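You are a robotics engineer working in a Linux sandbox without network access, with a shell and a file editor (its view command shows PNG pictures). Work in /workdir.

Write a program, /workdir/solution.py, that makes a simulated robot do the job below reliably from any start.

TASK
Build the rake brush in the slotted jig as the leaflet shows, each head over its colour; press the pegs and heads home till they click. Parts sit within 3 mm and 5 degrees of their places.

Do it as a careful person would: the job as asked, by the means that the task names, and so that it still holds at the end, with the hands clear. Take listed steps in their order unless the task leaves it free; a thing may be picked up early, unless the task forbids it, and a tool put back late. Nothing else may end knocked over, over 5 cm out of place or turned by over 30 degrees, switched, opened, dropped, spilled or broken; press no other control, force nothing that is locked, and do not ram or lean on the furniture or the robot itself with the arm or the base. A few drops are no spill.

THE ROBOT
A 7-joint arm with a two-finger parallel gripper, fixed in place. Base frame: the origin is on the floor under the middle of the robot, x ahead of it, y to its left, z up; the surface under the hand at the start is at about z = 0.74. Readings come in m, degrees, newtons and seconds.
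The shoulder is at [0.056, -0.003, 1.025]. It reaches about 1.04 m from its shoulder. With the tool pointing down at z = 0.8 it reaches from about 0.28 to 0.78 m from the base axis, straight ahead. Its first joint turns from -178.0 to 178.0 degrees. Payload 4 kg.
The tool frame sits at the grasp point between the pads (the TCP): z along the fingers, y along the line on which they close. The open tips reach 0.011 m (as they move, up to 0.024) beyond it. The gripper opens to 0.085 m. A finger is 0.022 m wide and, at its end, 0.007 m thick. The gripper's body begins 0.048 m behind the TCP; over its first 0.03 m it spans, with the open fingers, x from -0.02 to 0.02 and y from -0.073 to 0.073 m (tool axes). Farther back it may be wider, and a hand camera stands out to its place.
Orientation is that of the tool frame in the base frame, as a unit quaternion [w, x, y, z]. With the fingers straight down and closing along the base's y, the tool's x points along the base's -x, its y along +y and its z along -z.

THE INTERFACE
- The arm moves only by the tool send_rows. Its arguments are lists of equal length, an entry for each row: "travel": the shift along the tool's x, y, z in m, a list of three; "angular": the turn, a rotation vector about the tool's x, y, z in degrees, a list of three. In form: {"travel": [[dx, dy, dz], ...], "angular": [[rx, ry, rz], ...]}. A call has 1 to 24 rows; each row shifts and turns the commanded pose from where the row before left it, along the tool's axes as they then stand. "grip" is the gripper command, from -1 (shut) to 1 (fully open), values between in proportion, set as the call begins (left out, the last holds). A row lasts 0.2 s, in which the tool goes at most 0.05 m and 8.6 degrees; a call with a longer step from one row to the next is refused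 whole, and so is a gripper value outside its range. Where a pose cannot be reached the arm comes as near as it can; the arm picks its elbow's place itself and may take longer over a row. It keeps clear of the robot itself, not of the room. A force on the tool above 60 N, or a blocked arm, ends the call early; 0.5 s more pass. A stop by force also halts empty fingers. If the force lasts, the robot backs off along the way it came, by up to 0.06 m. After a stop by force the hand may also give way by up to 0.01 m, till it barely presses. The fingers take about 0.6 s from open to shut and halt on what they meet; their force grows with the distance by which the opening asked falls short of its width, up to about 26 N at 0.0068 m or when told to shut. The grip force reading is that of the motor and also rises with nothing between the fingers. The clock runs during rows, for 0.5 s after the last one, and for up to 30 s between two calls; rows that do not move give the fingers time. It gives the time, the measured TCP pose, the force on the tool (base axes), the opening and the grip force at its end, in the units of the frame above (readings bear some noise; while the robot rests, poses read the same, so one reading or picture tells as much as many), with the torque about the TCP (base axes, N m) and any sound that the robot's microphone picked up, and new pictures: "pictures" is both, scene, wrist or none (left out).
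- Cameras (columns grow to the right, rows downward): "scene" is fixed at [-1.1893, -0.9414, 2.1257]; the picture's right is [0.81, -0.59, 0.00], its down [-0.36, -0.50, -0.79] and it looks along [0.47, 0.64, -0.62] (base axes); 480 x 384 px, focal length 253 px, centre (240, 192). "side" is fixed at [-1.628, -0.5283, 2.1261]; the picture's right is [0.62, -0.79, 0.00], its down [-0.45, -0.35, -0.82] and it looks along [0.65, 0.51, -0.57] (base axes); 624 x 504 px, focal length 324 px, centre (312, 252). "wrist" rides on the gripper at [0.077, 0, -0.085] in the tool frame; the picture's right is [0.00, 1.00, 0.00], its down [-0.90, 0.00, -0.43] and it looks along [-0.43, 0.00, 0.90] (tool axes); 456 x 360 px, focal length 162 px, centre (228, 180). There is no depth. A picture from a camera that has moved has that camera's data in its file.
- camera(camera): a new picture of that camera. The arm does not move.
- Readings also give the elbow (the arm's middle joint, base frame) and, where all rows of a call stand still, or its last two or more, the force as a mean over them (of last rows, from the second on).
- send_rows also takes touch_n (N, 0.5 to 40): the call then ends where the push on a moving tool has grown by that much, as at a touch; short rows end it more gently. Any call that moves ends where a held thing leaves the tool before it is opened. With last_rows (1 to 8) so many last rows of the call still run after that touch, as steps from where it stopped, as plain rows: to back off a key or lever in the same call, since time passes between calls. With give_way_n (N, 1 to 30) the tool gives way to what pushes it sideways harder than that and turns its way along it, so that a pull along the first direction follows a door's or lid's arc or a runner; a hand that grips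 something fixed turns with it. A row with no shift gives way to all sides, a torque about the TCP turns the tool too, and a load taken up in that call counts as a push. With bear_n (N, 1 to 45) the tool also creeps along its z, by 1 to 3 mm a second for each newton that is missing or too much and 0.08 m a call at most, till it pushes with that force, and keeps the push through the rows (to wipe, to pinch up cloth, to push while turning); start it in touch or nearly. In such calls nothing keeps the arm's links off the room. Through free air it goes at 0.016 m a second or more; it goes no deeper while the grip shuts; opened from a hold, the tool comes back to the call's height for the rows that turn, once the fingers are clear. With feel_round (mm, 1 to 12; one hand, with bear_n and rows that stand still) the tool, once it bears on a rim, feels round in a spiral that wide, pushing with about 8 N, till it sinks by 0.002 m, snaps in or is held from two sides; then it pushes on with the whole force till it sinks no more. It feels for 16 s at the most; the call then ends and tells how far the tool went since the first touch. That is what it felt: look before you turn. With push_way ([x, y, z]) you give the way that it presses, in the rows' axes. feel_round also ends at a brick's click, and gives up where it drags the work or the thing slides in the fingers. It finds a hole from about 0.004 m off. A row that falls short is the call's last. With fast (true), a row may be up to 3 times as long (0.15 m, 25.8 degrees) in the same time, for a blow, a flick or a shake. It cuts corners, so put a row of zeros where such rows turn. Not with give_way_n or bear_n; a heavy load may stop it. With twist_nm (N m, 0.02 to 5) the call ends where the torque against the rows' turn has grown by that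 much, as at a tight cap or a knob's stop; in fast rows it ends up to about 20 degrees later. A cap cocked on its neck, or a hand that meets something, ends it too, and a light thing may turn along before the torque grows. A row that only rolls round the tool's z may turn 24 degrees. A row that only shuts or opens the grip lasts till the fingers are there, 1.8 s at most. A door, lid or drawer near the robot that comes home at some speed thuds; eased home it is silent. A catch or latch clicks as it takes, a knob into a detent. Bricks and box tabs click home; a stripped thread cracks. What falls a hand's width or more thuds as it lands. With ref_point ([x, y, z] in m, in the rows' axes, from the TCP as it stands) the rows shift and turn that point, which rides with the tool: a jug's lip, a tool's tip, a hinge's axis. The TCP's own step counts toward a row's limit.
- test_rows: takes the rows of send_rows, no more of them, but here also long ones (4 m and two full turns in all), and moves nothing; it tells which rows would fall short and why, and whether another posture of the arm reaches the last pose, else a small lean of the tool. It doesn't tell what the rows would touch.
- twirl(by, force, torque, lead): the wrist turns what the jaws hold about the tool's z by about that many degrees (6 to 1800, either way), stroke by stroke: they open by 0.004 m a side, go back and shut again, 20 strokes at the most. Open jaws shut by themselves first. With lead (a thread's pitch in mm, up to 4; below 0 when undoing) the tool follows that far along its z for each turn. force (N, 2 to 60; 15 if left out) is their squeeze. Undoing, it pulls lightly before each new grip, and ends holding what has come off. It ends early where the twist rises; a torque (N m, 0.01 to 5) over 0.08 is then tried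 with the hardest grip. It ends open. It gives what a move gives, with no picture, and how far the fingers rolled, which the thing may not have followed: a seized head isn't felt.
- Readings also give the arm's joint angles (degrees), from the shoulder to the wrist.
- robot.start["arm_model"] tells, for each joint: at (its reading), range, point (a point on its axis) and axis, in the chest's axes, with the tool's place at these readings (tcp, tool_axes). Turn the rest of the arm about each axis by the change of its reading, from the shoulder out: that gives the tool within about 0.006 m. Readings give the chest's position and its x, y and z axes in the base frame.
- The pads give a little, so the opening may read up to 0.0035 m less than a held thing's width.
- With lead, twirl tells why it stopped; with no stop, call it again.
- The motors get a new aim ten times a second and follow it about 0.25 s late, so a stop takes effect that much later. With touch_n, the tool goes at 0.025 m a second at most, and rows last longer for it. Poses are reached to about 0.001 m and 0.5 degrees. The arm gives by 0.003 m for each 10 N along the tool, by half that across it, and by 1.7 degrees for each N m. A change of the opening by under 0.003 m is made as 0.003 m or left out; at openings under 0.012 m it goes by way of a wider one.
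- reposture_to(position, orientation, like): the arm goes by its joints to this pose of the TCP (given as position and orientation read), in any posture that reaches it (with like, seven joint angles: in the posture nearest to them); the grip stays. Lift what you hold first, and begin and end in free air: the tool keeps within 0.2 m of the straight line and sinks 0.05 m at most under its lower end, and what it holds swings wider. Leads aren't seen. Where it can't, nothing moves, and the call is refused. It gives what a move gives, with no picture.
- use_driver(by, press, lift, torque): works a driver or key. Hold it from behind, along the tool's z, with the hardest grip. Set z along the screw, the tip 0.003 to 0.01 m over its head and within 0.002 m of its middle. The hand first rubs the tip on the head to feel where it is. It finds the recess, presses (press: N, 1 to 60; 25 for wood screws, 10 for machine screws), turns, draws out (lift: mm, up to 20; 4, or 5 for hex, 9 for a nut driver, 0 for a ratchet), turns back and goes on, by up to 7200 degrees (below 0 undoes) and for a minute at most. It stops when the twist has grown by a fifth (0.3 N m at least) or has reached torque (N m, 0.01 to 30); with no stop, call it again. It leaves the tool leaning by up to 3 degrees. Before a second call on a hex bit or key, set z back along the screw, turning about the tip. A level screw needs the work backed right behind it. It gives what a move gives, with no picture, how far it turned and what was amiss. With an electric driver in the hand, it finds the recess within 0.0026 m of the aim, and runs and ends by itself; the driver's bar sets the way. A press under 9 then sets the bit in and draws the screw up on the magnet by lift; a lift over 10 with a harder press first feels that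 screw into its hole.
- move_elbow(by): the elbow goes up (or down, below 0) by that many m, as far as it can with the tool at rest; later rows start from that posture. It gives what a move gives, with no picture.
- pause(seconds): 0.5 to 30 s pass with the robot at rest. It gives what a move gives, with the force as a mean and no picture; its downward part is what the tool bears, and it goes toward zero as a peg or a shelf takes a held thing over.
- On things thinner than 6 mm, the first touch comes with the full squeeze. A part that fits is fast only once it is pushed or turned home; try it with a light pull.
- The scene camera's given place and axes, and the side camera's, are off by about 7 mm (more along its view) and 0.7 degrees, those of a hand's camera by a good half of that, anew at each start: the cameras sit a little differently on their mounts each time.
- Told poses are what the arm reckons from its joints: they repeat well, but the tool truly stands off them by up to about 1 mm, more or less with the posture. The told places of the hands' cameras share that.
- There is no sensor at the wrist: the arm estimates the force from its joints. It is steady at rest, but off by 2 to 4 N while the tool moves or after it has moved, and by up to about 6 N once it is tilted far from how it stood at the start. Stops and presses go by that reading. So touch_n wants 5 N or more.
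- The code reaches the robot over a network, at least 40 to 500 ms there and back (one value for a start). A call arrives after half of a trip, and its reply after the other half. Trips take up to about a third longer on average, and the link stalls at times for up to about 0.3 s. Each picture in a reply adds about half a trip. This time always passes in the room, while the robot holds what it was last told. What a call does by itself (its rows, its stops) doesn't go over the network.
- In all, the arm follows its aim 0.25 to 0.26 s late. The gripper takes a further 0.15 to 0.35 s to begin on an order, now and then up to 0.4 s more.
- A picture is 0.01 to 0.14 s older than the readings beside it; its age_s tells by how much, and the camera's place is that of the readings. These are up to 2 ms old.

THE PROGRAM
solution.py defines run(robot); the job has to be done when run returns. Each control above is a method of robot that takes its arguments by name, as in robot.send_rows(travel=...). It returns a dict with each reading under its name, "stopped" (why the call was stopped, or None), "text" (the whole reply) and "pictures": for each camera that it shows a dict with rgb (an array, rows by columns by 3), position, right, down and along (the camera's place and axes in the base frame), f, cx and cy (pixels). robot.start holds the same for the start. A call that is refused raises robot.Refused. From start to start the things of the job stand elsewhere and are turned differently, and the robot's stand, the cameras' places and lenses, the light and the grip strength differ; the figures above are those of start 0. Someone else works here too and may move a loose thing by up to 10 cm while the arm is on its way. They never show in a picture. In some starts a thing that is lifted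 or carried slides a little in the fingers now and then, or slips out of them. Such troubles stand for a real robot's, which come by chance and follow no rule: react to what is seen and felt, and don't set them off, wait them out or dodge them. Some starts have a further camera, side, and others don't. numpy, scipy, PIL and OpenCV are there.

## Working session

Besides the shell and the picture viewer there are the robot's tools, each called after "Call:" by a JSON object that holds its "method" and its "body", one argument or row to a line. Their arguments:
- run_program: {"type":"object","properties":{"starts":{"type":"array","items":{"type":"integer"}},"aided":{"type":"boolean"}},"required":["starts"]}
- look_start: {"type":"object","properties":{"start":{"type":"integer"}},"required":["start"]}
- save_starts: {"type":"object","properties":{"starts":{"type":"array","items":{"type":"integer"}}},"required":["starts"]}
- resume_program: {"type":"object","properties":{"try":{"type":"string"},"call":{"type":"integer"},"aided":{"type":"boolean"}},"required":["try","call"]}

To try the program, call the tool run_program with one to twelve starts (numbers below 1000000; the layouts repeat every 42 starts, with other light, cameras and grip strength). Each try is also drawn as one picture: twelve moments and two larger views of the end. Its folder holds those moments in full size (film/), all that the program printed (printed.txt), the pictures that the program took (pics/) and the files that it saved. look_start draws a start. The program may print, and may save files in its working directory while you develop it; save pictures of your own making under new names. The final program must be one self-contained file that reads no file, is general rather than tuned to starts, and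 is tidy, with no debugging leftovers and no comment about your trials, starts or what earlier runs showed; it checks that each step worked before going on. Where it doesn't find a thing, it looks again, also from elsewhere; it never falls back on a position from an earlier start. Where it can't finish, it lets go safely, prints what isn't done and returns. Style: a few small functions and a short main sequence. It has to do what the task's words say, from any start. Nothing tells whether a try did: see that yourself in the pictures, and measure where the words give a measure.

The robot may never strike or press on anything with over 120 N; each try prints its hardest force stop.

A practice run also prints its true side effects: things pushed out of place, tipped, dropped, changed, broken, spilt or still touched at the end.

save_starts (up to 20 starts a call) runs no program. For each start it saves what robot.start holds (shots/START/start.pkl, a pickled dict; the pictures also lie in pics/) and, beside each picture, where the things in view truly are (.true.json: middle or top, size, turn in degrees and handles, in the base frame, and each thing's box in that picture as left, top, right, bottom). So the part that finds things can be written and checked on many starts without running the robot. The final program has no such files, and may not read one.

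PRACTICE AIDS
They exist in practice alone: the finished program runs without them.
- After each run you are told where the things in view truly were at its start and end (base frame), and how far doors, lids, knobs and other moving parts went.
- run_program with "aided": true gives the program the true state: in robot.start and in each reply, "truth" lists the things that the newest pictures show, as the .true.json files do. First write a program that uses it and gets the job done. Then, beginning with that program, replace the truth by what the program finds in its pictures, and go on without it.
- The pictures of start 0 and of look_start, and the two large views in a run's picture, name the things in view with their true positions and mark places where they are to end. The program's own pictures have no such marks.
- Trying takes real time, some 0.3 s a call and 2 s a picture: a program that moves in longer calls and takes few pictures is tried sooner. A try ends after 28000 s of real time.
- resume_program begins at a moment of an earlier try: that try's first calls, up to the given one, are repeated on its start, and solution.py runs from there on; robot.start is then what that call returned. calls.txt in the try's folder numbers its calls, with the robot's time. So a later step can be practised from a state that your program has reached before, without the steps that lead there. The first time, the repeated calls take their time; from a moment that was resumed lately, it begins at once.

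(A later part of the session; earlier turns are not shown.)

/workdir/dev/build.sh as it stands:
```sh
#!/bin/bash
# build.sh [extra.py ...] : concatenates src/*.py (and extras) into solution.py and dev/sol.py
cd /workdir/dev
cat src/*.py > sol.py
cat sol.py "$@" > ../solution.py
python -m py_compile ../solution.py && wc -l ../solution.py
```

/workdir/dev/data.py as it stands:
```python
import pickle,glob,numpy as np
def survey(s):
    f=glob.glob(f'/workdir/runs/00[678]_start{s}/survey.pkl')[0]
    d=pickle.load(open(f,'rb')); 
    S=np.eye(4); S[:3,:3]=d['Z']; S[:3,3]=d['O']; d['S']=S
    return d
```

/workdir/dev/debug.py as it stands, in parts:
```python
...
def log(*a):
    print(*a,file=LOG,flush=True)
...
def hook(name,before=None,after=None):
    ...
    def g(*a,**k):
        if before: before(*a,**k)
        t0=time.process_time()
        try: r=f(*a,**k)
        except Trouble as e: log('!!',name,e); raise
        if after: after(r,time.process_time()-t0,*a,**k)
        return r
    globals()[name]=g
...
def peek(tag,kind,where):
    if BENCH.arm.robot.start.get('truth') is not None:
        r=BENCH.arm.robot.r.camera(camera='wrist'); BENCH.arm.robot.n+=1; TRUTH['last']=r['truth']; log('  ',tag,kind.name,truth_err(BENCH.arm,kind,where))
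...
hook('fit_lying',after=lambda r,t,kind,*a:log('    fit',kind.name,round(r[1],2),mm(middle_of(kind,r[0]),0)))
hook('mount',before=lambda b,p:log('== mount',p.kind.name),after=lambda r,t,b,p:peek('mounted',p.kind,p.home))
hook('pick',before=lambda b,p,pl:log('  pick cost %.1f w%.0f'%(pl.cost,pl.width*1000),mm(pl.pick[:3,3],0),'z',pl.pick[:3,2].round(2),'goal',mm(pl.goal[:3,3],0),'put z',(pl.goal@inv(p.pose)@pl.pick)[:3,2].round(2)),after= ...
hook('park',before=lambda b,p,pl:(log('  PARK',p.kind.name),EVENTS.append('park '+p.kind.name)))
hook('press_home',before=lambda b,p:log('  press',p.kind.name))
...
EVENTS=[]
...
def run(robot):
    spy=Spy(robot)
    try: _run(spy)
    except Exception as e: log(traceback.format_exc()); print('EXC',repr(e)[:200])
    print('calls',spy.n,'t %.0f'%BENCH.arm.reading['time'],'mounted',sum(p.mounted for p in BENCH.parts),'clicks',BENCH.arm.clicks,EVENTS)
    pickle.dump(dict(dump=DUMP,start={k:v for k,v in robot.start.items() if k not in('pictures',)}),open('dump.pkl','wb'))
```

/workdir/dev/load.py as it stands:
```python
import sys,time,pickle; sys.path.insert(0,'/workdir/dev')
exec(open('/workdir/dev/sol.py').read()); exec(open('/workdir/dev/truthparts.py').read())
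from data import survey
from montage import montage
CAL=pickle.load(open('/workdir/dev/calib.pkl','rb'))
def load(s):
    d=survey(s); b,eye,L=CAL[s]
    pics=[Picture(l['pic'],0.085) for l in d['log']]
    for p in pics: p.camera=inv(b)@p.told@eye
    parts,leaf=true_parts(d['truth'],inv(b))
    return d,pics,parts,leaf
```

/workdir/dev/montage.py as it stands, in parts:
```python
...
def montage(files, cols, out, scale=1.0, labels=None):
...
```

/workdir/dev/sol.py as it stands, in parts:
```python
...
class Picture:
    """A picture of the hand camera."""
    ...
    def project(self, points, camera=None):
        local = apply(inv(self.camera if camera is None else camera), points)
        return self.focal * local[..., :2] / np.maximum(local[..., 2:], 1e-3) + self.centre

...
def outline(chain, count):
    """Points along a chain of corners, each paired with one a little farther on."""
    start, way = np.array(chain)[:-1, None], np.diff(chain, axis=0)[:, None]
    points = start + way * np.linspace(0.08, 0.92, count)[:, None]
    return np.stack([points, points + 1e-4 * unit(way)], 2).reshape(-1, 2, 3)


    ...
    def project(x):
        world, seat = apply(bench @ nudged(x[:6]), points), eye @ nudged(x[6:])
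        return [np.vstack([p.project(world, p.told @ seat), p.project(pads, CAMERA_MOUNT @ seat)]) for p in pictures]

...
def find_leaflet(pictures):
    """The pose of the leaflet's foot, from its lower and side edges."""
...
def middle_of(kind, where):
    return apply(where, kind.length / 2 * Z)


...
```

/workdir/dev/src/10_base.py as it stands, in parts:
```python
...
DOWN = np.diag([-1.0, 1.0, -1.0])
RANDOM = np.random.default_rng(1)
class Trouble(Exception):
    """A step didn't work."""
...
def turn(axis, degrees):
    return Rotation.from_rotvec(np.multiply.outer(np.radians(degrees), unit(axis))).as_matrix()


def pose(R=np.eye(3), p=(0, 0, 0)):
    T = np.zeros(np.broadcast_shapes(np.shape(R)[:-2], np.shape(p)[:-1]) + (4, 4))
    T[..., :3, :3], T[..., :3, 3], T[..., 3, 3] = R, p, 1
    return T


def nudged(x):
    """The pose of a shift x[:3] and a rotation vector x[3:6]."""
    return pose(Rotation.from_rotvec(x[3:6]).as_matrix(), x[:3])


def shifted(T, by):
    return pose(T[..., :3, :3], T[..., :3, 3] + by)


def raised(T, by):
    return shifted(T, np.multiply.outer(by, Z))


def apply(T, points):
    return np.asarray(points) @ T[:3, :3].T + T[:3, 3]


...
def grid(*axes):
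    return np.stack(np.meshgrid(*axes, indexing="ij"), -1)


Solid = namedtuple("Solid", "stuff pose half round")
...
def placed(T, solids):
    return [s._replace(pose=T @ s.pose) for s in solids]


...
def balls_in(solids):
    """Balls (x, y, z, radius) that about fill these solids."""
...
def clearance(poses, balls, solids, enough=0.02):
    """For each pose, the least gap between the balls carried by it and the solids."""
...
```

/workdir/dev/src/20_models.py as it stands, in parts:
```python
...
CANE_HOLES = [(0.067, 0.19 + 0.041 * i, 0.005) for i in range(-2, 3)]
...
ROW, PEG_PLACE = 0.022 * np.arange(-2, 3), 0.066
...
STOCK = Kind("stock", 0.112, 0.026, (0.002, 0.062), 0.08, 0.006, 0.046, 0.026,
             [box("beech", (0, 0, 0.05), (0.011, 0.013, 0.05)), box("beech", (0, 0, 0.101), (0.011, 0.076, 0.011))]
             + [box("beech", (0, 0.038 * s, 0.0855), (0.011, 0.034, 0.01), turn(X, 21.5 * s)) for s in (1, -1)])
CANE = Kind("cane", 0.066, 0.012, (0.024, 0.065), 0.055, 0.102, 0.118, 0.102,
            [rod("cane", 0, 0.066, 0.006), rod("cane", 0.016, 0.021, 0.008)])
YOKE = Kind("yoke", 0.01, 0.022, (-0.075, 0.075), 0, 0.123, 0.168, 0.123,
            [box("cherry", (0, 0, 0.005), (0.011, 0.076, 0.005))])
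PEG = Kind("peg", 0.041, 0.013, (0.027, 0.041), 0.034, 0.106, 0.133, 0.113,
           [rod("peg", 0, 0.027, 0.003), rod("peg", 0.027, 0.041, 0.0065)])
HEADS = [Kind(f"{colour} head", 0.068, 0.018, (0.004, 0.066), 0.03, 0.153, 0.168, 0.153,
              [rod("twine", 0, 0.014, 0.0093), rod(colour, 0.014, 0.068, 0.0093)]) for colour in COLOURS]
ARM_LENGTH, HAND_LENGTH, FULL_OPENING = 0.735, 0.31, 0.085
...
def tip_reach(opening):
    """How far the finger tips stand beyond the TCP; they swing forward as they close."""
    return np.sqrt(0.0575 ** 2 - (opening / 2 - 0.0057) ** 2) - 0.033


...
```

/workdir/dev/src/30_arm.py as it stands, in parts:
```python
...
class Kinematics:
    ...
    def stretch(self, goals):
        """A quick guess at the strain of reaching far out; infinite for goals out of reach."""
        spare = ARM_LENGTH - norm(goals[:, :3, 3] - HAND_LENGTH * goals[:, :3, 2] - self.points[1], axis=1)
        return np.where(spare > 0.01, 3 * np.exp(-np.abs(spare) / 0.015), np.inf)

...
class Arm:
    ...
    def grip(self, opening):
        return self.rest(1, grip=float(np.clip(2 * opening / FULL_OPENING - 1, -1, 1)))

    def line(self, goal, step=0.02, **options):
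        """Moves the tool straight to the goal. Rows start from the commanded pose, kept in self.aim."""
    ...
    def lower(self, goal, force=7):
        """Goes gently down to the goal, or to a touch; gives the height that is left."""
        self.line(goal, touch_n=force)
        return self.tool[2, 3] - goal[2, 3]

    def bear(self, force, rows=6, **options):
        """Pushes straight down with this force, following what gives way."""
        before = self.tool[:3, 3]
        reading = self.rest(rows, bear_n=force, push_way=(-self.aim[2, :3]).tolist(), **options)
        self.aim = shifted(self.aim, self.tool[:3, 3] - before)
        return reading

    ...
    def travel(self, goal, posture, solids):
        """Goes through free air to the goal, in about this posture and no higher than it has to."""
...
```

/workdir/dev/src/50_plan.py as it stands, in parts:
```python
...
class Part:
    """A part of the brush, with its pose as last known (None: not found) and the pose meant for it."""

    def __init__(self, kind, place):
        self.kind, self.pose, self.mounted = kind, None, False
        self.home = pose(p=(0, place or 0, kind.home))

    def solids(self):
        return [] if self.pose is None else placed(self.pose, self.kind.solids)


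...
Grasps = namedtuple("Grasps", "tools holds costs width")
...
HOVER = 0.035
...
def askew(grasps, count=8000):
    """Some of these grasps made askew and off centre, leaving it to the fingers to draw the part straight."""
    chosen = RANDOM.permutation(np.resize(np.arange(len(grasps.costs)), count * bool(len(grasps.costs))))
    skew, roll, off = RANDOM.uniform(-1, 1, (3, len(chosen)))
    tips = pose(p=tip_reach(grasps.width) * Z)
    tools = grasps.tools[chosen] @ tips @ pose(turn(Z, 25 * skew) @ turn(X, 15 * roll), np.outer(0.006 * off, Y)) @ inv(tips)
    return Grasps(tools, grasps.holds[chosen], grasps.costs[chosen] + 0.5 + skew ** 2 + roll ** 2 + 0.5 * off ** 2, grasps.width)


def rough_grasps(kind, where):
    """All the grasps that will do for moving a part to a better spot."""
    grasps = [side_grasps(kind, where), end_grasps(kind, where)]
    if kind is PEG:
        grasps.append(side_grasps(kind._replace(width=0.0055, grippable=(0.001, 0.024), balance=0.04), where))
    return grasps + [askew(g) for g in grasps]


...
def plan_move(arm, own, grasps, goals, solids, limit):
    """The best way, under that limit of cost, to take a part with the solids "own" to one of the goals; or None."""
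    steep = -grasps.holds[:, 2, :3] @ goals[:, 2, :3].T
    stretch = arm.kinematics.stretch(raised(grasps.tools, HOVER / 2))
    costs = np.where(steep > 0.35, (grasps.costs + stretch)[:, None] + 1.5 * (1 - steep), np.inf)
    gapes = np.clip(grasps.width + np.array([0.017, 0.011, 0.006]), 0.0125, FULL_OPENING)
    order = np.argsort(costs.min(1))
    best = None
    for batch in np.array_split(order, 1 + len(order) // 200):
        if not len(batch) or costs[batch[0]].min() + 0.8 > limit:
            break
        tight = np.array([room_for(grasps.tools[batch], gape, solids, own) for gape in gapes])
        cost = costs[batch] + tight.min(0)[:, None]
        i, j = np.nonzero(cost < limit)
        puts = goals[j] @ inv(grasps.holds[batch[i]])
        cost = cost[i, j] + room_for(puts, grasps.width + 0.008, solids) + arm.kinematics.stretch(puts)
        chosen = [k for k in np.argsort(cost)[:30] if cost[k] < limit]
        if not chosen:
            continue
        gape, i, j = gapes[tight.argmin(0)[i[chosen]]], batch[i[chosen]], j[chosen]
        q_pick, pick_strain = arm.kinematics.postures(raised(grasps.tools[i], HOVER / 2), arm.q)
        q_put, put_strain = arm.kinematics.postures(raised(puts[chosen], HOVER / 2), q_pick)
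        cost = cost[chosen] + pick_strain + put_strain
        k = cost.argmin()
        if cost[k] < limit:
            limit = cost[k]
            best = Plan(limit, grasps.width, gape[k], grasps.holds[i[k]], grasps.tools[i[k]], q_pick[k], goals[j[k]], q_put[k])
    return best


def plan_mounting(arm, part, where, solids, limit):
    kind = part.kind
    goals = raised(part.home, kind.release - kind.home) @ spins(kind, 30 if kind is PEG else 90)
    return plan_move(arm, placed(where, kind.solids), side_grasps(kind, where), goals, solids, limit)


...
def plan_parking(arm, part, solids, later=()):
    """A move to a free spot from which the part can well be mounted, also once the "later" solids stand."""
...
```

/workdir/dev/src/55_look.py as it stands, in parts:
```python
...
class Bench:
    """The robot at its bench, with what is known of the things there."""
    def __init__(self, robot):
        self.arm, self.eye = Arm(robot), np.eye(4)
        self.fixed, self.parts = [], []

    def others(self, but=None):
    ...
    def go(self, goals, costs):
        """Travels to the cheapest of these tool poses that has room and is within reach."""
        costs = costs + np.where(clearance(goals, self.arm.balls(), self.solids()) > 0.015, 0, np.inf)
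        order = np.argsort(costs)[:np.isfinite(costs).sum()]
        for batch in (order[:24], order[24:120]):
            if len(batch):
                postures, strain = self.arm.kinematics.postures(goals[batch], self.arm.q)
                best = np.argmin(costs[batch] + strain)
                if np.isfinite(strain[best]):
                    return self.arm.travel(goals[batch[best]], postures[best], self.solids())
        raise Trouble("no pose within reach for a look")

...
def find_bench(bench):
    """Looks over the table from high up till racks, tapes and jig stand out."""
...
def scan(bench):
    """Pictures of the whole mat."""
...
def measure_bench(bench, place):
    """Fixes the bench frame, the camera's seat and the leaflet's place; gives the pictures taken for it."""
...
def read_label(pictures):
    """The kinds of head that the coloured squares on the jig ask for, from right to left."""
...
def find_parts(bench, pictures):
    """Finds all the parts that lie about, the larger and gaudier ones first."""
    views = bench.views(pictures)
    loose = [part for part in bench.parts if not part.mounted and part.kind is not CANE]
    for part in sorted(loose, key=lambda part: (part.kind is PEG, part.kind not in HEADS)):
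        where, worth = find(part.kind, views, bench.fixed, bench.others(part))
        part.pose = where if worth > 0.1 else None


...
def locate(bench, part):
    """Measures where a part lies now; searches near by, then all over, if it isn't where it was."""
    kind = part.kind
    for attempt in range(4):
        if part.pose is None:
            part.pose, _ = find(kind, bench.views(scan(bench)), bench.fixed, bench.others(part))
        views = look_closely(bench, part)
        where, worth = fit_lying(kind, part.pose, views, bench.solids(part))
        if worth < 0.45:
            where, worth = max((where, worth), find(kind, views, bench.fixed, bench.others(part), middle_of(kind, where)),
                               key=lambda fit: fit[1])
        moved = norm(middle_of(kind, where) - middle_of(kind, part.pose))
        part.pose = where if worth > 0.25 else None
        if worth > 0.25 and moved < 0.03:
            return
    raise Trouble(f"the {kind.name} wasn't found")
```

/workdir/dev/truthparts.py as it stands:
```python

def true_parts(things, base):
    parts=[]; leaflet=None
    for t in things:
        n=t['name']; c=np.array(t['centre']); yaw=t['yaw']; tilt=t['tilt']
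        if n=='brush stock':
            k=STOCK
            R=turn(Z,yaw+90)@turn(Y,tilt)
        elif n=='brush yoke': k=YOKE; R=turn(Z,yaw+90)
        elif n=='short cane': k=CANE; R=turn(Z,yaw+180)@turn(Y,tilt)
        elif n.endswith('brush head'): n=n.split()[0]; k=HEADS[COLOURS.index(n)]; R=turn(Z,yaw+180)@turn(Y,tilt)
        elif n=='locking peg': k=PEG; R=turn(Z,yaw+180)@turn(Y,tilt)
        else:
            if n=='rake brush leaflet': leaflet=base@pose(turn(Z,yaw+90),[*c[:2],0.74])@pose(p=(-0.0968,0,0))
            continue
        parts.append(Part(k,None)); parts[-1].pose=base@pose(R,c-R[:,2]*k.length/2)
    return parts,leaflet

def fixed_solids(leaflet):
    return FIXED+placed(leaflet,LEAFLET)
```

```bash
cd /workdir/dev; python - <<'E'
s=open('src/50_plan.py').read()
a=s.index("    skew, roll, off = RANDOM"); b=s.index("def rough_grasps")
s=s[:a]+'''    skew, off = RANDOM.uniform(-1, 1, (2, len(chosen)))
    tips = grasps.tools[chosen] @ pose(p=tip_reach(grasps.width) * Z)
    tools = (pose(turn(Z, 30 * skew) @ tips[:, :3, :3], tips[:, :3, 3])
             @ pose(p=np.outer(0.006 * off, Y) - tip_reach(grasps.width) * Z))
    return Grasps(tools, grasps.holds[chosen], grasps.costs[chosen] + 0.5 + 2 * skew ** 2 + 0.5 * off ** 2, grasps.width)


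'''+s[b:]
s=s.replace("np.array([0.017, 0.011, 0.006])","np.array([0.017, 0.026, 0.011, 0.006])")
open('src/50_plan.py','w').write(s)
s=open('src/55_look.py').read()
s=s.replace('''        self.fixed, self.parts = [], []
''','''        self.fixed, self.parts, self.held = [], [], None

    def loose(self):
        return [part for part in self.parts if not part.mounted and not part.racked]
''')
s=s.replace('''    loose = [part for part in bench.parts if not part.mounted and part.kind is not CANE]
    for part in sorted(loose, key=lambda part: (part.kind is PEG, part.kind not in HEADS)):
''','''    for part in bench.loose():
        part.pose = None
    for part in sorted(bench.loose(), key=lambda part: (part.kind is PEG, part.kind not in HEADS)):
''')
s=s.replace('''        costs = costs + np.where(clearance(goals, self.arm.balls(), self.solids()) > 0.015, 0, np.inf)
''','''        room = clearance(goals, self.arm.balls(), self.solids()) > 0.015
        costs = np.where(room, costs + self.arm.kinematics.stretch(goals), np.inf)
''')
s=s.replace("    kind = part.kind\n    for attempt in range(4):","    kind = part.kind\n    for attempt in range(0 if part.racked else 4):")
s=s.replace('''            return
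    raise Trouble(f"the {kind.name} wasn't found")''','''            return
    if not part.racked:
        raise Trouble(f"the {kind.name} wasn't found")''')
open('src/55_look.py','w').write(s)
s=open('src/50_plan.py').read()
s=s.replace('''    def __init__(self, kind, place):
        self.kind, self.pose, self.mounted = kind, None, False
        self.home = pose(p=(0, place or 0, kind.home))
''','''    def __init__(self, kind, place=0.0, hole=None):
        self.kind, self.home = kind, pose(p=(0, place, kind.home))
        self.pose, self.racked, self.mounted = hole and pose(p=hole), bool(hole), False
''')
open('src/50_plan.py','w').write(s)
E
sed -i 's/Part(k,None)/Part(k)/' truthparts.py
cat > src/60_steps.py <<'E'


# ---------------------------------------------------------------- handling the parts

def pick(bench, part, plan):
    """Takes the part as planned and lifts it; gives its pose in the tool frame."""
    arm = bench.arm
    arm.grip(plan.gape)
    arm.travel(raised(plan.pick, HOVER), plan.pick_posture, bench.solids())
    if arm.lower(plan.pick) > 0.003:
        raise Trouble(f"something is in the way at the {part.kind.name}")
    arm.grip(0)
    part.racked = False
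    if abs(arm.opening + 0.001 - plan.width) > 0.0035:
        arm.grip(plan.gape)
        raise Trouble(f"the fingers missed the {part.kind.name}")
    off = inv(arm.tool) @ plan.pick
    hold = nudged([off[0, 3], 0, off[2, 3], 0, off[0, 2], 0]) @ plan.hold
    arm.load, bench.held = placed(hold, part.kind.solids), (part, plan)
    arm.line(raised(arm.aim, HOVER))
    return hold


def let_go(bench):
    """Eases the push, opens the fingers and draws them back."""
    arm = bench.arm
    arm.line(arm.tool)
    arm.load, bench.held = [], None
    arm.grip(max(arm.opening + 0.009, 0.015))
    arm.line(arm.aim @ pose(p=-0.04 * Z))


def lay_down(bench, put, posture):
    arm = bench.arm
    arm.travel(raised(put, HOVER), posture, bench.solids(bench.held[0]))
    arm.lower(put)
    let_go(bench)


def push(arm, floor, most, steady=0.0):
    """Presses down in small steps till a click, the floor's height or that force; tells the force that it met.

    With "steady" above 0 it works against the arm's drifting aside.
    """
    clicks, idle, start, force = arm.clicks, arm.reading["contact_force"][2], arm.tool[:3, 3], 0
    while arm.clicks == clicks and force < most and arm.tool[2, 3] > floor and arm.aim[2, 3] > floor - 0.025:
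        step = steady * (start - arm.tool[:3, 3]) * (1, 1, 0) - 0.002 * Z
        force = arm.line(shifted(arm.aim, step), step=0.0015)["contact_force"][2] - idle
    return force


def insert(bench, part, plan):
    """Brings the part over its place and lowers it in."""
    arm, kind = bench.arm, part.kind
    put = plan.goal @ inv(pick(bench, part, plan))
    depth = kind.entry - kind.release
    arm.travel(raised(put, depth + 0.015), plan.put_posture, bench.solids(part))
    arm.line(raised(put, depth + 0.005))
    left = arm.lower(raised(put, -0.002))
    if left > depth - 0.003:
        arm.bear(10)
        if arm.tool[2, 3] - put[2, 3] > depth - 0.004:
            arm.bear(10, 2, feel_round=5)
        arm.line(arm.tool)
        arm.lower(raised(arm.aim, put[2, 3] - 0.002 - arm.aim[2, 3]))
    if kind is not STOCK:
        push(arm, put[2, 3] - 0.003 * (kind is not PEG), 28 if kind in HEADS else 8)
    left = arm.tool[2, 3] - put[2, 3]
    if left > depth - 0.008:
        raise Trouble(f"the {kind.name} didn't go in")
    let_go(bench)
    part.pose, part.mounted = part.home, True


def press_home(bench, part):
    """Presses on the part's top with the shut finger tips, till it clicks."""
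    arm = bench.arm
    top = apply(part.home, (part.kind.length + tip_reach(0)) * Z)
    spin, slant = grid((90, 270), (0, 15, -15, 30, -30)).reshape(-1, 2).T
    arm.grip(0.012)
    bench.go(pose(turn(Y, slant) @ turn(Z, spin) @ DOWN, top + 0.05 * Z), np.abs(slant) / 10)
    arm.grip(0)
    arm.lower(pose(arm.aim[:3, :3], top), 6)
    push(arm, top[2] - 0.002, 30, steady=0.6)
    arm.line(raised(arm.tool, 0.04))


def get_clear(bench):
    """Puts back whatever the fingers hold, and lifts and opens them."""
    arm = bench.arm
    arm.line(raised(arm.tool, 0.06 if bench.held else 0.03))
    if bench.held and arm.opening > 0.003:
        plan = bench.held[1]
        lay_down(bench, plan.pick, plan.pick_posture)
    arm.load, bench.held = [], None
    arm.grip(FULL_OPENING)


# ---------------------------------------------------------------- the job

def built_before(bench, part):
    """The solids that the brush will have gained by this part's turn."""
    earlier = bench.parts[:bench.parts.index(part)]
    return [s for other in earlier if not other.mounted for s in placed(other.home, other.kind.solids)]


def neighbours(bench, part, reach):
    """The loose parts that come within that reach of this one, or of the space just over it; the nearest first."""
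    balls, lifts = balls_in(part.solids()), pose(p=np.outer((0.006, 0.015, 0.03), Z))
    gaps = {other: clearance(lifts, balls, other.solids(), 1.0).min() for other in bench.loose() if other is not part}
    return sorted((other for other in gaps if gaps[other] < reach), key=gaps.get)


def lying_on(bench, part):
    return [other for other in neighbours(bench, part, -0.001)
            if middle_of(other.kind, other.pose)[2] > middle_of(part.kind, part.pose)[2] + 0.004]


def make_room(bench, part):
    """Moves the part to a better spot or, failing that, one that lies on it or next to it; gives the one moved."""
    for other in lying_on(bench, part) or [part] + neighbours(bench, part, 0.05):
        if other is not part:
            locate(bench, other)
        plan = plan_parking(bench.arm, other, bench.solids(other), built_before(bench, other))
        if plan:
            put = plan.goal @ inv(pick(bench, other, plan))
            other.pose = plan.goal
            lay_down(bench, put, plan.put_posture)
            return other
    raise Trouble(f"there is no grasp for the {part.kind.name}")


def clear_from_jig(bench, part):
    """Moves a part that the growing brush would shut in; tells whether that is settled."""
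    if part.pose is None or norm(middle_of(part.kind, part.pose)[:2] / (0.16, 0.19)) > 1:
        return True
    if plan_mounting(bench.arm, part, part.pose, bench.solids(part) + built_before(bench, part), 5):
        return True
    locate(bench, part)
    return make_room(bench, part) is part


def mount(bench, part):
    """Puts the part in its place, or does a step toward that; tells whether it is in."""
    arm = bench.arm
    if not part.mounted:
        locate(bench, part)
        plan = not lying_on(bench, part) and plan_mounting(arm, part, part.pose, bench.solids(part), 7)
        if not plan:
            return not make_room(bench, part)
        part.clicks = arm.clicks
        insert(bench, part, plan)
    if part.kind in (PEG, *HEADS) and arm.clicks == part.clicks:
        press_home(bench, part)
        if arm.clicks == part.clicks:
            raise Trouble(f"the {part.kind.name} didn't click")
    return True


def persist(step, bench, part, tries):
    """Repeats a step till it is done, with a fresh look over the mat after any trouble; tells whether it is."""
    upset = False
    for _ in range(tries):
        try:
            get_clear(bench)
            if upset:
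                find_parts(bench, scan(bench))
            upset = False
            if step(bench, part):
                return True
        except Trouble as trouble:
            print(f"Trouble: {trouble}.")
            upset = True
    return False


def run(robot):
    bench = Bench(robot)
    pictures = measure_bench(bench, find_bench(bench))
    bench.parts = ([Part(STOCK)] + [Part(CANE, y, hole) for y, hole in zip(ROW, CANE_HOLES)] + [Part(YOKE)]
                   + [Part(PEG, y) for y in (-PEG_PLACE, PEG_PLACE)]
                   + [Part(kind, y) for kind, y in zip(read_label(pictures), ROW)])
    find_parts(bench, pictures)
    for part in bench.loose()[1:]:
        persist(clear_from_jig, bench, part, 4)
    for part in bench.parts:
        if not persist(mount, bench, part, 6):
            break
    get_clear(bench)
E
python - <<'E'
s=open('/workdir/dev/debug.py').read()
s=s.replace("hook('mount',before=lambda b,p:log('== mount',p.kind.name),after=lambda r,t,b,p:peek('mounted',p.kind,p.home))","hook('mount',before=lambda b,p:log('== mount',p.kind.name),after=lambda r,t,b,p:r and peek('mounted',p.kind,p.home))")
s=s.replace("hook('park',before=lambda b,p,pl:(log('  PARK',p.kind.name),EVENTS.append('park '+p.kind.name)))","hook('make_room',before=lambda b,p:log('== make room for',p.kind.name),after=lambda r,t,b,p:EVENTS.append(r.kind.name[:4]))\nhook('let_go',before=lambda b:b.held and peek('before release',b.held[0].kind,b.arm.tool@b.arm.load[0].pose@inv(b.held[0].kind.solids[0].pose)))")
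s=s.replace("(pl.goal@inv(p.pose)@pl.pick)[:3,2]","(pl.goal@inv(pl.hold))[:3,2]").replace("'  pick cost %.1f w%.0f'%(pl.cost,pl.width*1000)","'  pick cost %.1f w%.0f/%.0f'%(pl.cost,pl.width*1000,pl.gape*1000)")
s=s.replace("except Trouble as e: log('!!',name,e); raise","except Trouble as e:\n            if not hasattr(e,'seen'): log('!!',name,e); e.seen=1\n            raise")
s=s.replace("'clicks',BENCH.arm.clicks,EVENTS","'clicks',BENCH.arm.clicks,'parked',*EVENTS,'cpu %.0f'%time.process_time()")
open('/workdir/dev/debug.py','w').write(s)
E
./build.sh debug.py; python t8.py | grep yoke
```

```text
1302 ../solution.py
9 yoke [ 133 -310    5] [] 0.5s
11 yoke [ 142 -352    5] [] 0.4s
13 yoke [63  0  5] cost 4.5 w22.0 gape 48.0 gap 2.5 own 10.2 z[-0. -0. -1.] skew 7 2.2s
```

Call:
{"method": "run_program", "body": {
  "starts": [6,1,2],
  "aided": true
}}

```text
start 6: the program ran to its end; ended at 763 s after 509 calls; force stops 0; side effects: none; picture: runs/019_start6/film.png
truly, at the start (base frame, m): brush stock middle [0.461, 0.12, 0.751], turned -90.0 degrees; brush yoke middle [0.494, -0.059, 0.745], turned 84.0 degrees; short cane middle [0.637, 0.222, 0.778], turned -90.0 degrees; short cane middle [0.637, 0.181, 0.778], turned -90.0 degrees; short cane middle [0.637, 0.14, 0.778], turned -90.0 degrees; short cane middle [0.637, 0.099, 0.778], turned -90.0 degrees; short cane middle [0.637, 0.058, 0.778], turned -90.0 degrees; flax brush head middle [0.509, -0.332, 0.749], turned 43.0 degrees; pine brush head middle [0.526, -0.383, 0.749], turned 123.0 degrees; rush brush head middle [0.505, -0.221, 0.749], turned -105.0 degrees; heather brush head middle [0.548, 0.05, 0.749], turned 103.0 degrees; hemp brush head middle [0.406, -0.204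, 0.749], turned 99.0 degrees; locking peg middle [0.391, 0.012, 0.746], turned -48.0 degrees; locking peg middle [0.406, -0.1, 0.746], turned -64.0 degrees; madder ink bottle middle [0.46, -0.44, 0.775], turned -95.0 degrees; woad ink bottle middle [0.46, -0.515, 0.775], turned -84.0 degrees
truly, at the end (base frame, m): brush stock middle [0.57, -0.049, 0.802], turned -90.0 degrees; brush yoke middle [0.57, -0.049, 0.868], turned 90.0 degrees; short cane middle [0.571, -0.005, 0.875], turned -93.0 degrees; flax brush head middle [0.57, -0.005, 0.928], turned 84.0 degrees; hemp brush head middle [0.57, -0.093, 0.928], turned 88.0 degrees; locking peg middle [0.57, 0.017, 0.866], turned -69.0 degrees; rake brush leaflet middle [0.778, 0.031, 0.873], turned -86.0 degrees; twine bridle middle [0.46, 0.335, 0.749], turned -90.0 degrees; new tuft middle [0.56, 0.38, 0.777], turned -90.0 degrees; brass collar middle [0.46, 0.41, 0.751], turned -90.0 degrees
calls 506 t 763 mounted 14 clicks 7 parked heat peg cpu 66

start 1: the program ran to its end; ended at 1000 s after 548 calls; force stops 0; side effects: none; picture: runs/019_start1/film.png
truly, at the start (base frame, m): brush stock middle [0.534, 0.065, 0.751], turned -92.0 degrees; brush yoke middle [0.534, -0.351, 0.745], turned 161.0 degrees; flax brush head middle [0.515, -0.112, 0.749], turned -143.0 degrees; pine brush head middle [0.559, -0.265, 0.749], turned 1.0 degrees; rush brush head middle [0.757, -0.335, 0.749], turned 129.0 degrees; hemp brush head middle [0.652, -0.323, 0.749], turned -81.0 degrees; locking peg middle [0.653, 0.074, 0.746], turned 23.0 degrees; locking peg middle [0.671, -0.174, 0.746], turned 166.0 degrees; madder ink bottle middle [0.56, -0.49, 0.775], turned -95.0 degrees
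truly, at the end (base frame, m): brush stock middle [0.67, -0.1, 0.802], turned -90.0 degrees; brush yoke middle [0.67, -0.099, 0.868], turned -90.0 degrees; short cane middle [0.67, -0.055, 0.875], turned 179.0 degrees; flax brush head middle [0.67, -0.056, 0.928], turned 90.0 degrees; hemp brush head middle [0.67, -0.144, 0.928], turned 91.0 degrees; locking peg middle [0.67, -0.034, 0.866], turned 102.0 degrees; rake brush leaflet middle [0.889, -0.175, 0.873], turned -87.0 degrees
calls 548 t 1000 mounted 14 clicks 7 parked peg heat rush cpu 71

start 2: the program ran to its end; ended at 943 s after 490 calls; force stops 0; side effects: none; picture: runs/019_start2/film.png
truly, at the start (base frame, m): brush stock middle [0.462, 0.209, 0.751], turned -105.0 degrees; brush yoke middle [0.472, -0.273, 0.745], turned 15.0 degrees; short cane middle [0.637, 0.272, 0.778], turned -90.0 degrees; short cane middle [0.637, 0.231, 0.778], turned -90.0 degrees; short cane middle [0.637, 0.19, 0.778], turned -90.0 degrees; short cane middle [0.637, 0.149, 0.778], turned -90.0 degrees; short cane middle [0.637, 0.108, 0.778], turned -90.0 degrees; flax brush head middle [0.551, -0.108, 0.756], turned -113.0 degrees; pine brush head middle [0.371, -0.049, 0.749], turned -51.0 degrees; rush brush head middle [0.441, 0.009, 0.749], turned 70.0 degrees; heather brush head middle [0.664, -0.188, 0.749], turned -178.0 degrees; hemp brush head middle [0.611, -0.07, 0.749], turned -2.0 degrees; locking peg middle [0.667, 0.142, 0.746], turned -111.0 degrees; rake brush leaflet middle [0.798, 0.015, 0.873], turned -89.0 degrees; madder ink bottle middle [0.46, -0.39, 0.775], turned -95.0 degrees; walnut ink bottle middle [0.56, -0.405, 0.775], turned -86.0 degrees
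truly, at the end (base frame, m): brush stock middle [0.57, 0.001, 0.802], turned -90.0 degrees; brush yoke middle [0.439, 0.042, 0.764], turned 99.0 degrees; short cane middle [0.57, 0.044, 0.875], turned -79.0 degrees; short cane middle [0.57, 0.022, 0.875], turned -79.0 degrees; short cane middle [0.57, 0.0, 0.875], turned -101.0 degrees; short cane middle [0.57, -0.021, 0.875], turned -101.0 degrees; short cane middle [0.446, -0.001, 0.772], turned -70.0 degrees; flax brush head middle [0.551, -0.108, 0.756], turned -113.0 degrees; pine brush head middle [0.371, -0.049, 0.749], turned -51.0 degrees; rush brush head middle [0.434, 0.014, 0.749], turned 159.0 degrees; heather brush head middle [0.664, -0.188, 0.749], turned -178.0 degrees; hemp brush head middle [0.449, -0.178, 0.749], turned 93.0 degrees; locking peg middle [0.571, -0.055, 0.863], turned 150.0 degrees; locking peg middle [0.68, 0.278, 0.746], turned -136.0 degrees; rake brush leaflet middle [0.828, 0.004, 0.873], turned -86.0 degrees; walnut ink bottle middle [0.56, -0.405, 0.775], turned -86.0 degrees
Trouble: the arm was stopped: the held thing left the tool; the commanded pose is now the measured one.
Trouble: something is in the way at the peg.
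Trouble: something is in the way at the peg.
Trouble: the peg didn't go in.
Trouble: the peg didn't click.
Trouble: the peg didn't click.
Trouble: the peg didn't click.
calls 490 t 943 mounted 8 clicks 0 parked peg hemp cpu 184
```

```bash
cd /workdir/runs/019_start2; grep -v '^   #\|fit ' log.txt | cut -c1-170 | sed -n '14,75p'; grep -n -B14 -A4 'left the tool' log.txt | cut -c1-150 | head -40
```

```text
  located peg [98.0, 142.0, 7.0] true-est [-0.6, 0.3, -0.2] tilt 90/90 1.4s
== make room for peg
  plan_parking True 15.2s
  pick cost 5.0 w13/24 [110.0, 160.0, 28.0] z [-0.1  -0.08 -0.99] goal [-120.0, -70.0, 7.0] put z [-0.    0.13 -0.99]
   held peg true-est [6.3, 5.0, -4.3] tilt 56/90
   before release peg true-est [-0.1, -6.9, -1.2] tilt 72/90
  located hemp head [41.0, -71.0, 9.0] true-est [-0.2, 1.1, 0.0] tilt 90/90 1.4s
== make room for hemp head
  plan_parking True 1.2s
  pick cost 2.1 w18/35 [71.0, -71.0, 28.0] z [-0.  0. -1.] goal [-154.0, -180.0, 10.0] put z [-0. -0. -1.]
   held hemp head true-est [1.0, 0.1, 0.7] tilt 90/90
   before release hemp head true-est [-0.5, 0.5, 0.2] tilt 90/90
== mount stock
  located stock [-107.0, 209.0, 11.0] true-est [-0.4, 0.2, 0.3] tilt 90/90 1.0s
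  pick cost 5.1 w26/52 [-113.0, 210.0, 25.0] z [-0.77  0.21 -0.61] goal [0.0, 0.0, 26.0] put z [ 0.61 -0.   -0.79]
   held stock true-est [-0.3, -0.1, 1.0] tilt 90/90
!! mount the arm was stopped: the held thing left the tool; the commanded pose is now the measured one
  find hemp head 0.71 [-121.0, -178.0, 9.0] 2.8s
  find heather head 0.49 [94.0, -189.0, 9.0] 2.1s
  find rush head 0.66 [-129.0, 10.0, 9.0] 2.4s
  find pine head 0.6 [-201.0, -50.0, 9.0] 2.3s
  find flax head 0.64 [-18.0, -107.0, 14.0] 2.5s
  find stock 0.89 [-128.0, 215.0, 11.0] 1.7s
  find yoke 0.75 [-99.0, -274.0, 5.0] 1.5s
  find peg 0.75 [172.0, 168.0, 7.0] 1.3s
  find peg 0.66 [-119.0, -100.0, 6.0] 1.2s
== mount stock
  located stock [-128.0, 215.0, 11.0] true-est [0.0, 0.2, 0.3] tilt 90/90 1.2s
  pick cost 4.0 w26/52 [-133.0, 217.0, 25.0] z [-0.76  0.24 -0.61] goal [0.0, 0.0, 26.0] put z [ 0.61 -0.   -0.79]
   held stock true-est [-0.6, 0.4, 0.4] tilt 90/90
   before release stock true-est [-0.1, 0.2, -0.6] tilt 0/0
   mounted stock true-est [-0.0, -0.0, 0.3] tilt 0/0
== mount cane
  located cane [67.0, 108.0, 38.0] true-est [0.1, -0.1, 0.3] tilt 0/0 0.0s
  pick cost 0.6 w12/29 [66.0, 106.0, 73.0] z [ 0.07  0.11 -0.99] goal [0.0, -44.0, 102.0] put z [ 0.07  0.11 -0.99]
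   held cane true-est [0.3, 0.2, -0.8] tilt 0/0
   before release cane true-est [-0.3, 0.7, 0.2] tilt 0/0
   mounted cane true-est [-0.1, -0.0, 0.3] tilt 0/0
== mount cane
  located cane [67.0, 149.0, 38.0] true-est [0.1, -0.1, 0.3] tilt 0/0 0.0s
  pick cost 0.3 w12/29 [67.0, 149.0, 74.0] z [ 0.  0. -1.] goal [0.0, -22.0, 102.0] put z [ 0.  0. -1.]
   held cane true-est [0.2, -0.1, 1.0] tilt 0/0
   before release cane true-est [-0.2, -0.5, 0.8] tilt 0/0
   mounted cane true-est [0.9, 1.0, 0.3] tilt 0/0
== mount cane
  located cane [67.0, 190.0, 38.0] true-est [0.2, -0.1, 0.3] tilt 0/0 0.0s
  pick cost 0.3 w12/29 [67.0, 190.0, 74.0] z [ 0.  0. -1.] goal [0.0, 0.0, 102.0] put z [ 0.  0. -1.]
   held cane true-est [0.3, 0.2, 0.2] tilt 0/0
   before release cane true-est [0.3, -0.5, 0.6] tilt 0/0
   mounted cane true-est [1.0, 1.0, 0.3] tilt 0/0
== mount cane
  located cane [67.0, 231.0, 38.0] true-est [-66.0, -230.0, 97.3] tilt 0/0 0.0s
  pick cost 0.3 w12/29 [67.0, 231.0, 74.0] z [ 0.  0. -1.] goal [0.0, 22.0, 102.0] put z [ 0.  0. -1.]
   held cane true-est [-0.4, -0.2, 0.7] tilt 0/0
   before release cane true-est [0.3, -0.1, -1.1] tilt 0/0
   mounted cane true-est [1.0, 1.0, 0.3] tilt 0/0
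== mount cane
  located cane [67.0, 272.0, 38.0] true-est [-66.0, -249.0, 97.3] tilt 0/0 0.0s
  pick cost 0.4 w12/29 [67.0, 272.0, 74.0] z [ 0.  0. -1.] goal [0.0, 44.0, 102.0] put z [ 0.  0. -1.]
   held cane true-est [0.1, 0.1, 0.3] tilt 0/0
   before release cane true-est [-0.1, 0.1, 0.3] tilt 0/0
   mounted cane true-est [1.0, -0.0, 0.3] tilt 0/0
136-  located stock [-107.0, 209.0, 11.0] true-est [-0.4, 0.2, 0.3] tilt 90/90 1.0s
137-  pick cost 5.1 w26/52 [-113.0, 210.0, 25.0] z [-0.77  0.21 -0.61] goal [0.0, 0.0, 26.0] put z [ 0.61 -0.   -0.79]
138-   #102 t226 send {'grip': 0.22} [-129.1, 292.5, 77.0] w52.1 [2.3, 1.2, -0.4]  
139-   #103 t228 repo  [-129.7, 293.0, 107.4] w52.1 [1.5, 1.2, -0.2]  
140-   #104 t231 repo  [-126.0, 276.2, 103.3] w52.1 [0.6, 1.1, 0.5]  
141-   #105 t234 repo  [-122.4, 260.0, 99.9] w52.1 [0.4, 2.4, -0.5]  
142-   #106 t238 repo  [-119.5, 242.7, 96.8] w52.1 [-0.8, 2.1, 0.3]  
143-   #107 t241 repo  [-116.7, 226.6, 93.5] w52.1 [-0.5, 0.0, -1.0]  
144-   #108 t245 repo  [-112.7, 210.5, 90.3] w52.1 [-0.6, -0.1, 0.8]  
145-   #109 t246 repo  [-113.3, 210.9, 60.0] w52.1 [-0.9, 0.4, 0.8]  
146-   #110 t248 send {'touch_n': 7} [-112.7, 210.3, 24.6] w52.1 [-0.3, 0.1, 1.5]  
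147-   #111 t250 send {'grip': -1.0} [-112.7, 210.4, 24.8] w26.0 [-0.9, 0.8, 1.2]  
148-   #112 t250 send  [-112.8, 210.6, 60.1] w26.0 [-0.8, 1.6, -0.4]  
149-   held stock true-est [-0.3, -0.1, 1.0] tilt 90/90
150:   #114 t252 repo  [-112.9, 209.9, 90.9] w0.0 [-1.3, -0.2, 0.1] the held thing left the tool; the commanded pose is now the measured one {'heard':
151:!! mount the arm was stopped: the held thing left the tool; the commanded pose is now the measured one
152-   #115 t253 send  [-112.5, 210.2, 151.3] w0.0 [-1.1, -0.5, 1.9]  
153-   #116 t255 send {'grip': 1.0} [-112.7, 210.4, 150.9] w85.1 [-1.6, 0.1, 1.6]  
154-   #117 t258 repo  [-125.6, 225.1, 153.1] w85.1 [-0.1, -0.2, -0.3]  
155-   #118 t262 repo  [-137.9, 240.1, 155.2] w85.1 [-0.5, 0.5, 0.2]  
```

```bash
cd /workdir/runs/019_start2; sed -n 150p log.txt | cut -c140-; sed -n '/pick cost 5.0 w13/,/before release/p' log.txt | cut -c1-120 | head -20; sed -n '/== mount yoke/,$p' log.txt | grep -v 'repo\|fit \|find ' | cut -c1-150 | sed -n '1,75p'
```

```text
heard': 'thud'}
  pick cost 5.0 w13/24 [110.0, 160.0, 28.0] z [-0.1  -0.08 -0.99] goal [-120.0, -70.0, 7.0] put z [-0.    0.13 -0.99]
   #46 t135 send {'grip': -0.44} [38.3, 82.5, 74.8] w24.4 [1.8, 0.3, -0.1]  
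   #47 t136 repo  [38.4, 82.9, 104.6] w24.4 [2.9, 1.3, -1.0]  
   #48 t139 repo  [109.8, 160.2, 92.4] w24.4 [1.3, 0.6, 0.7]  
   #49 t140 repo  [109.8, 160.3, 62.7] w24.4 [1.1, 1.1, -0.6]  
   #50 t142 send {'touch_n': 7} [110.3, 159.6, 28.2] w24.4 [-1.1, 0.7, 2.8]  
   #51 t143 send {'grip': -1.0} [114.7, 155.6, 29.4] w13.2 [8.0, -2.3, 0.2]  
   #52 t144 send  [109.7, 159.7, 62.2] w12.9 [0.6, 0.7, -0.7]  
   held peg true-est [6.3, 5.0, -4.3] tilt 56/90
   #54 t146 repo  [109.8, 159.6, 122.4] w12.9 [1.0, 1.9, -0.0]  
   #55 t149 repo  [-5.0, 22.9, 123.5] w12.9 [2.1, 0.4, 0.0]  
   #56 t151 repo  [-119.8, -114.4, 124.8] w12.9 [1.5, 1.1, 1.2]  
   #57 t153 repo  [-119.9, -114.9, 64.8] w12.9 [1.2, 0.6, 0.4]  
   #58 t155 send {'touch_n': 7} [-119.3, -116.3, 32.4] w12.9 [0.1, -1.5, 4.7]  
   before release peg true-est [-0.1, -6.9, -1.2] tilt 72/90
== mount yoke
   #262 t476 send  [-66.8, -314.6, 99.9] w85.1 [1.7, 1.9, -0.4]  
   #265 t483 send  [-169.5, -297.7, 83.0] w85.1 [-0.1, 1.1, -0.5]  
  located yoke [-98.0, -274.0, 5.0] true-est [-0.2, 0.9, 0.3] tilt 0/0 1.1s
  pick cost 1.0 w22/39 [-98.0, -274.0, 26.0] z [ 0.  0. -1.] goal [0.0, 0.0, 123.0] put z [-0. -0. -1.]
   #266 t485 send {'grip': -0.08} [-169.5, -297.7, 83.0] w38.9 [-0.1, 0.8, -0.6]  
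   #268 t489 send {'touch_n': 7} [-98.3, -273.2, 25.7] w38.9 [1.8, 2.7, 0.8]  
   #269 t490 send {'grip': -1.0} [-98.4, -273.2, 25.7] w22.1 [1.9, 2.7, 0.8]  
   #270 t491 send  [-98.4, -273.9, 61.4] w22.1 [0.2, 1.2, -2.3]  
   held yoke true-est [-0.1, 0.0, 0.6] tilt 0/0
   #275 t498 send  [-0.0, 0.3, 198.6] w22.1 [1.1, 1.5, -0.8]  
   #276 t500 send {'touch_n': 7} [0.2, 0.1, 148.7] w22.1 [1.3, 2.6, 2.1]  
   #277 t501 send  [0.4, -0.0, 148.6] w22.1 [0.8, 2.5, 6.2]  
   #278 t502 send  [0.6, -0.0, 148.6] w22.1 [-0.5, 2.4, 10.4]  
   before release yoke true-est [0.3, -0.0, 0.4] tilt 0/0
   #280 t503 send  [0.7, -0.0, 148.8] w22.1 [0.9, 2.7, 1.0]  
   #281 t505 send {'grip': -0.27} [0.6, -0.0, 148.7] w30.8 [1.1, 2.6, -0.0]  
   #282 t506 send  [0.1, -0.0, 189.4] w30.8 [-0.2, 1.7, -1.1]  
   mounted yoke true-est [-0.0, -0.0, 0.3] tilt 0/0
   #284 t507 send  [-0.3, 0.3, 219.8] w30.8 [1.9, 2.0, -1.4]  
   #285 t508 send {'grip': 1.0} [-0.3, 0.3, 219.6] w85.1 [1.9, 1.9, -1.2]  
== mount peg
   #288 t516 send  [75.5, 166.9, 54.1] w85.1 [2.4, 1.0, -0.8]  
   #290 t520 send  [103.5, 168.8, 89.2] w85.1 [0.7, 2.2, -0.6]  
  located peg [166.0, 169.0, 7.0] true-est [-55.9, 108.9, -0.2] tilt 90/90 1.1s
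== make room for peg
  plan_parking True 1.5s
  pick cost 2.5 w6/22 [167.0, 175.0, 26.0] z [ 0.  0. -1.] goal [-140.0, 120.0, 7.0] put z [-0. -0. -1.]
   #291 t524 send {'grip': -0.47} [103.5, 168.8, 89.1] w22.4 [0.5, 2.0, -0.5]  
   #296 t533 send {'touch_n': 7} [166.9, 176.2, 91.5] w22.1 [-7.6, 0.7, 4.7] stopped in row 1: TOUCH; the commanded pose now lies on the row's line, a
!! pick something is in the way at the peg
   #297 t534 send  [167.3, 176.3, 119.7] w22.4 [1.4, 1.7, 0.3]  
   #298 t536 send {'grip': 1.0} [166.7, 177.3, 119.1] w85.7 [-1.1, 1.9, -0.4]  
   #301 t542 send  [-162.7, 270.6, 159.3] w85.1 [2.0, 1.4, -0.1]  
   #303 t546 send  [-162.8, 90.1, 159.5] w85.1 [2.3, 2.9, -0.9]  
   #305 t550 send  [-162.1, -90.1, 159.1] w85.1 [2.2, 2.6, -0.5]  
   #307 t554 send  [-161.9, -270.2, 159.0] w85.1 [0.9, 2.6, 0.8]  
   #309 t557 send  [7.3, -269.7, 159.0] w85.1 [0.3, 3.7, 0.8]  
   #311 t560 send  [17.7, -128.6, 161.8] w85.1 [1.1, 1.1, -1.4]  
   #316 t569 send  [17.9, 128.5, 162.4] w85.1 [1.5, 2.0, 1.0]  
   #318 t572 send  [7.7, 269.7, 159.8] w85.1 [0.5, 1.4, 0.1]  
== mount peg
   #320 t589 send  [92.0, 203.1, 57.7] w85.1 [1.6, 2.2, -0.7]  
   #322 t592 send  [103.4, 202.9, 73.4] w85.1 [1.7, 2.2, 0.6]  
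  located peg [177.0, 166.0, 7.0] true-est [-66.9, 111.8, -0.2] tilt 90/90 1.2s
== make room for peg
  plan_parking True 1.8s
  pick cost 2.8 w6/22 [173.0, 174.0, 29.0] z [ 0.25 -0.06 -0.97] goal [-120.0, 140.0, 7.0] put z [-0.26  0.   -0.97]
   #323 t596 send {'grip': -0.47} [103.4, 202.9, 73.5] w22.4 [1.9, 2.2, 0.6]  
   #326 t602 send {'touch_n': 7} [161.2, 178.3, 66.4] w23.5 [-3.3, 1.2, 2.3] stopped in row 1: TOUCH; the commanded pose now lies on the row's line, a
!! pick something is in the way at the peg
   #327 t603 send  [151.7, 183.4, 96.6] w22.4 [1.7, 2.0, -0.8]  
   #328 t604 send {'grip': 1.0} [151.0, 183.0, 95.9] w85.1 [2.8, 2.3, -0.7]  
   #330 t609 send  [-162.6, 270.1, 159.3] w85.1 [2.0, 0.9, -0.1]  
   #332 t613 send  [-162.8, 90.6, 159.7] w85.1 [1.9, 1.4, -0.8]  
   #334 t618 send  [-162.3, -89.7, 159.1] w85.1 [1.1, 2.9, 0.1]  
   #336 t621 send  [-163.3, -269.9, 158.9] w85.1 [1.1, 2.3, -0.8]  
   #338 t625 send  [7.6, -269.6, 159.4] w85.1 [1.4, 1.4, 0.1]  
   #340 t629 send  [17.7, -128.9, 161.6] w85.1 [1.3, 2.0, 0.3]  
   #345 t638 send  [17.5, 128.6, 162.1] w85.1 [0.9, 2.1, 0.2]  
   #347 t642 send  [8.0, 269.7, 159.4] w85.1 [1.3, 1.7, -0.6]  
== mount peg
   #352 t667 send  [-68.8, -99.3, 102.3] w85.1 [2.6, 2.0, 0.4]  
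   #354 t672 send  [-131.9, -33.1, 90.5] w85.1 [2.0, 2.2, 0.6]  
  located peg [-118.0, -99.0, 6.0] true-est [-0.7, 0.6, -1.2] tilt 82/90 1.9s
  pick cost 2.6 w13/30 [-118.0, -126.0, 27.0] z [-0.01  0.71 -0.71] goal [0.0, -66.0, 113.0] put z [-0.   -0.71 -0.71]
   #355 t675 send {'grip': -0.29} [-132.0, -33.0, 90.5] w30.0 [1.9, 2.1, 0.5]  
   #357 t679 send {'touch_n': 7} [-117.8, -126.2, 26.6] w30.0 [1.9, 1.1, 0.9]  
   #358 t680 send {'grip': -1.0} [-117.8, -125.9, 27.1] w12.9 [1.7, 1.1, 0.6]  
   #359 t681 send  [-118.3, -126.5, 62.4] w12.9 [0.8, 0.7, 0.5]  
   held peg true-est [-0.4, 1.2, -0.4] tilt 82/90
   #365 t690 send  [-0.3, -45.5, 185.1] w12.9 [0.9, 2.4, 0.4]  
   #366 t692 send {'touch_n': 7} [0.6, -46.4, 176.1] w12.9 [1.4, 3.0, 0.1] stopped in row 2: TOUCH; the commanded pose now lies on the row's line, as 
   #367 t694 send {'bear_n': 10} [0.9, -46.1, 174.1] w12.9 [1.0, 2.8, 9.4]  
   #368 t695 send  [0.9, -45.7, 173.8] w12.9 [-0.6, 4.6, 9.5]  
```

```bash
cd /workdir/dev
grep 'leaflet\|calib' ../runs/019_start*/log.txt; cat > dumps.py <<'E'
exec(open('/workdir/dev/load.py').read())
import glob
def dump(name):
    d=pickle.load(open(glob.glob(f'/workdir/runs/*{name}/dump.pkl')[-1],'rb')); D=d['dump']
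    last=D[-1]
    for e in D:
        e['fixed']=[Solid(*x) for x in e['fixed']]; e['load']=[Solid(*x) for x in e['load']]
        p=Picture(e['shot'],e['opening']); p.camera=last['base']@p.told@last['eye']; e['pic']=p; e['base']=last['base']
    return D
def bgr(p): return p.rgb[...,::-1].astype('u1').copy()
E
cat > t9.py <<'E'
exec(open('/workdir/dev/dumps.py').read())
print([[t['tilt'] for t in survey(s)['truth'] if t['name']=='locking peg'] for s in range(20)])
D=dump('019_start2'); pics=[e['pic'] for e in D[2:13]]
L=find_leaflet(pics); leaf=true_parts([t for e in D[:13] for t in e['truth'] or []],D[-1]['base'])[1]; print(L[:3,3],leaf[:3,3])
ims=[]
for p in pics[4:]:
    im=bgr(p)
    for T,c in ((L,(0,0,255)),(leaf,(0,255,0))):
        pts=outline([(0.15, 0.21, 0.265), (0, 0.21, 0.005), (0, -0.21, 0.005), (0.15, -0.21, 0.265)],30)[:,0]
        for u in p.project(apply(T,pts)): cv2.circle(im,tuple(np.clip(u,-99,999).astype(int).tolist()),1,c,-1)
    ims.append(im)
montage(ims,4,'/workdir/view/m.png',0.7)
E
./build.sh; python t9.py
```

```text
../runs/019_start1/log.txt:calib 0.91 [670.2, -101.2, 740.7] yaw -0.03 [-0.6, -0.4, -4.3] 0.4s
../runs/019_start1/log.txt:leaflet [120.0, -80.0, 0.0]
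../runs/019_start2/log.txt:calib 0.86 [570.0, 0.0, 739.7] yaw 0.07 [-2.4, -3.9, 4.3] 0.3s
../runs/019_start2/log.txt:leaflet [132.0, -80.0, 0.0]
../runs/019_start6/log.txt:calib 0.94 [569.6, -49.4, 739.5] yaw 0.10 [0.9, -1.6, 2.8] 0.3s
../runs/019_start6/log.txt:leaflet [111.0, 72.0, 0.0]
1228 ../solution.py
[[90, 90], [90, 90], [90, 90], [90, 90], [90, 90], [90, 90], [90, 90], [90, 90], [90, 90], [90, 90], [90, 90], [90, 90], [90, 90], [90, 90], [90, 90], [90, 90], [90, 90], [90, 90], [90, 90], [90, 90]]
[ 0.132 -0.08   0.   ] [0.13118243 0.01313828 0.00031943]
```

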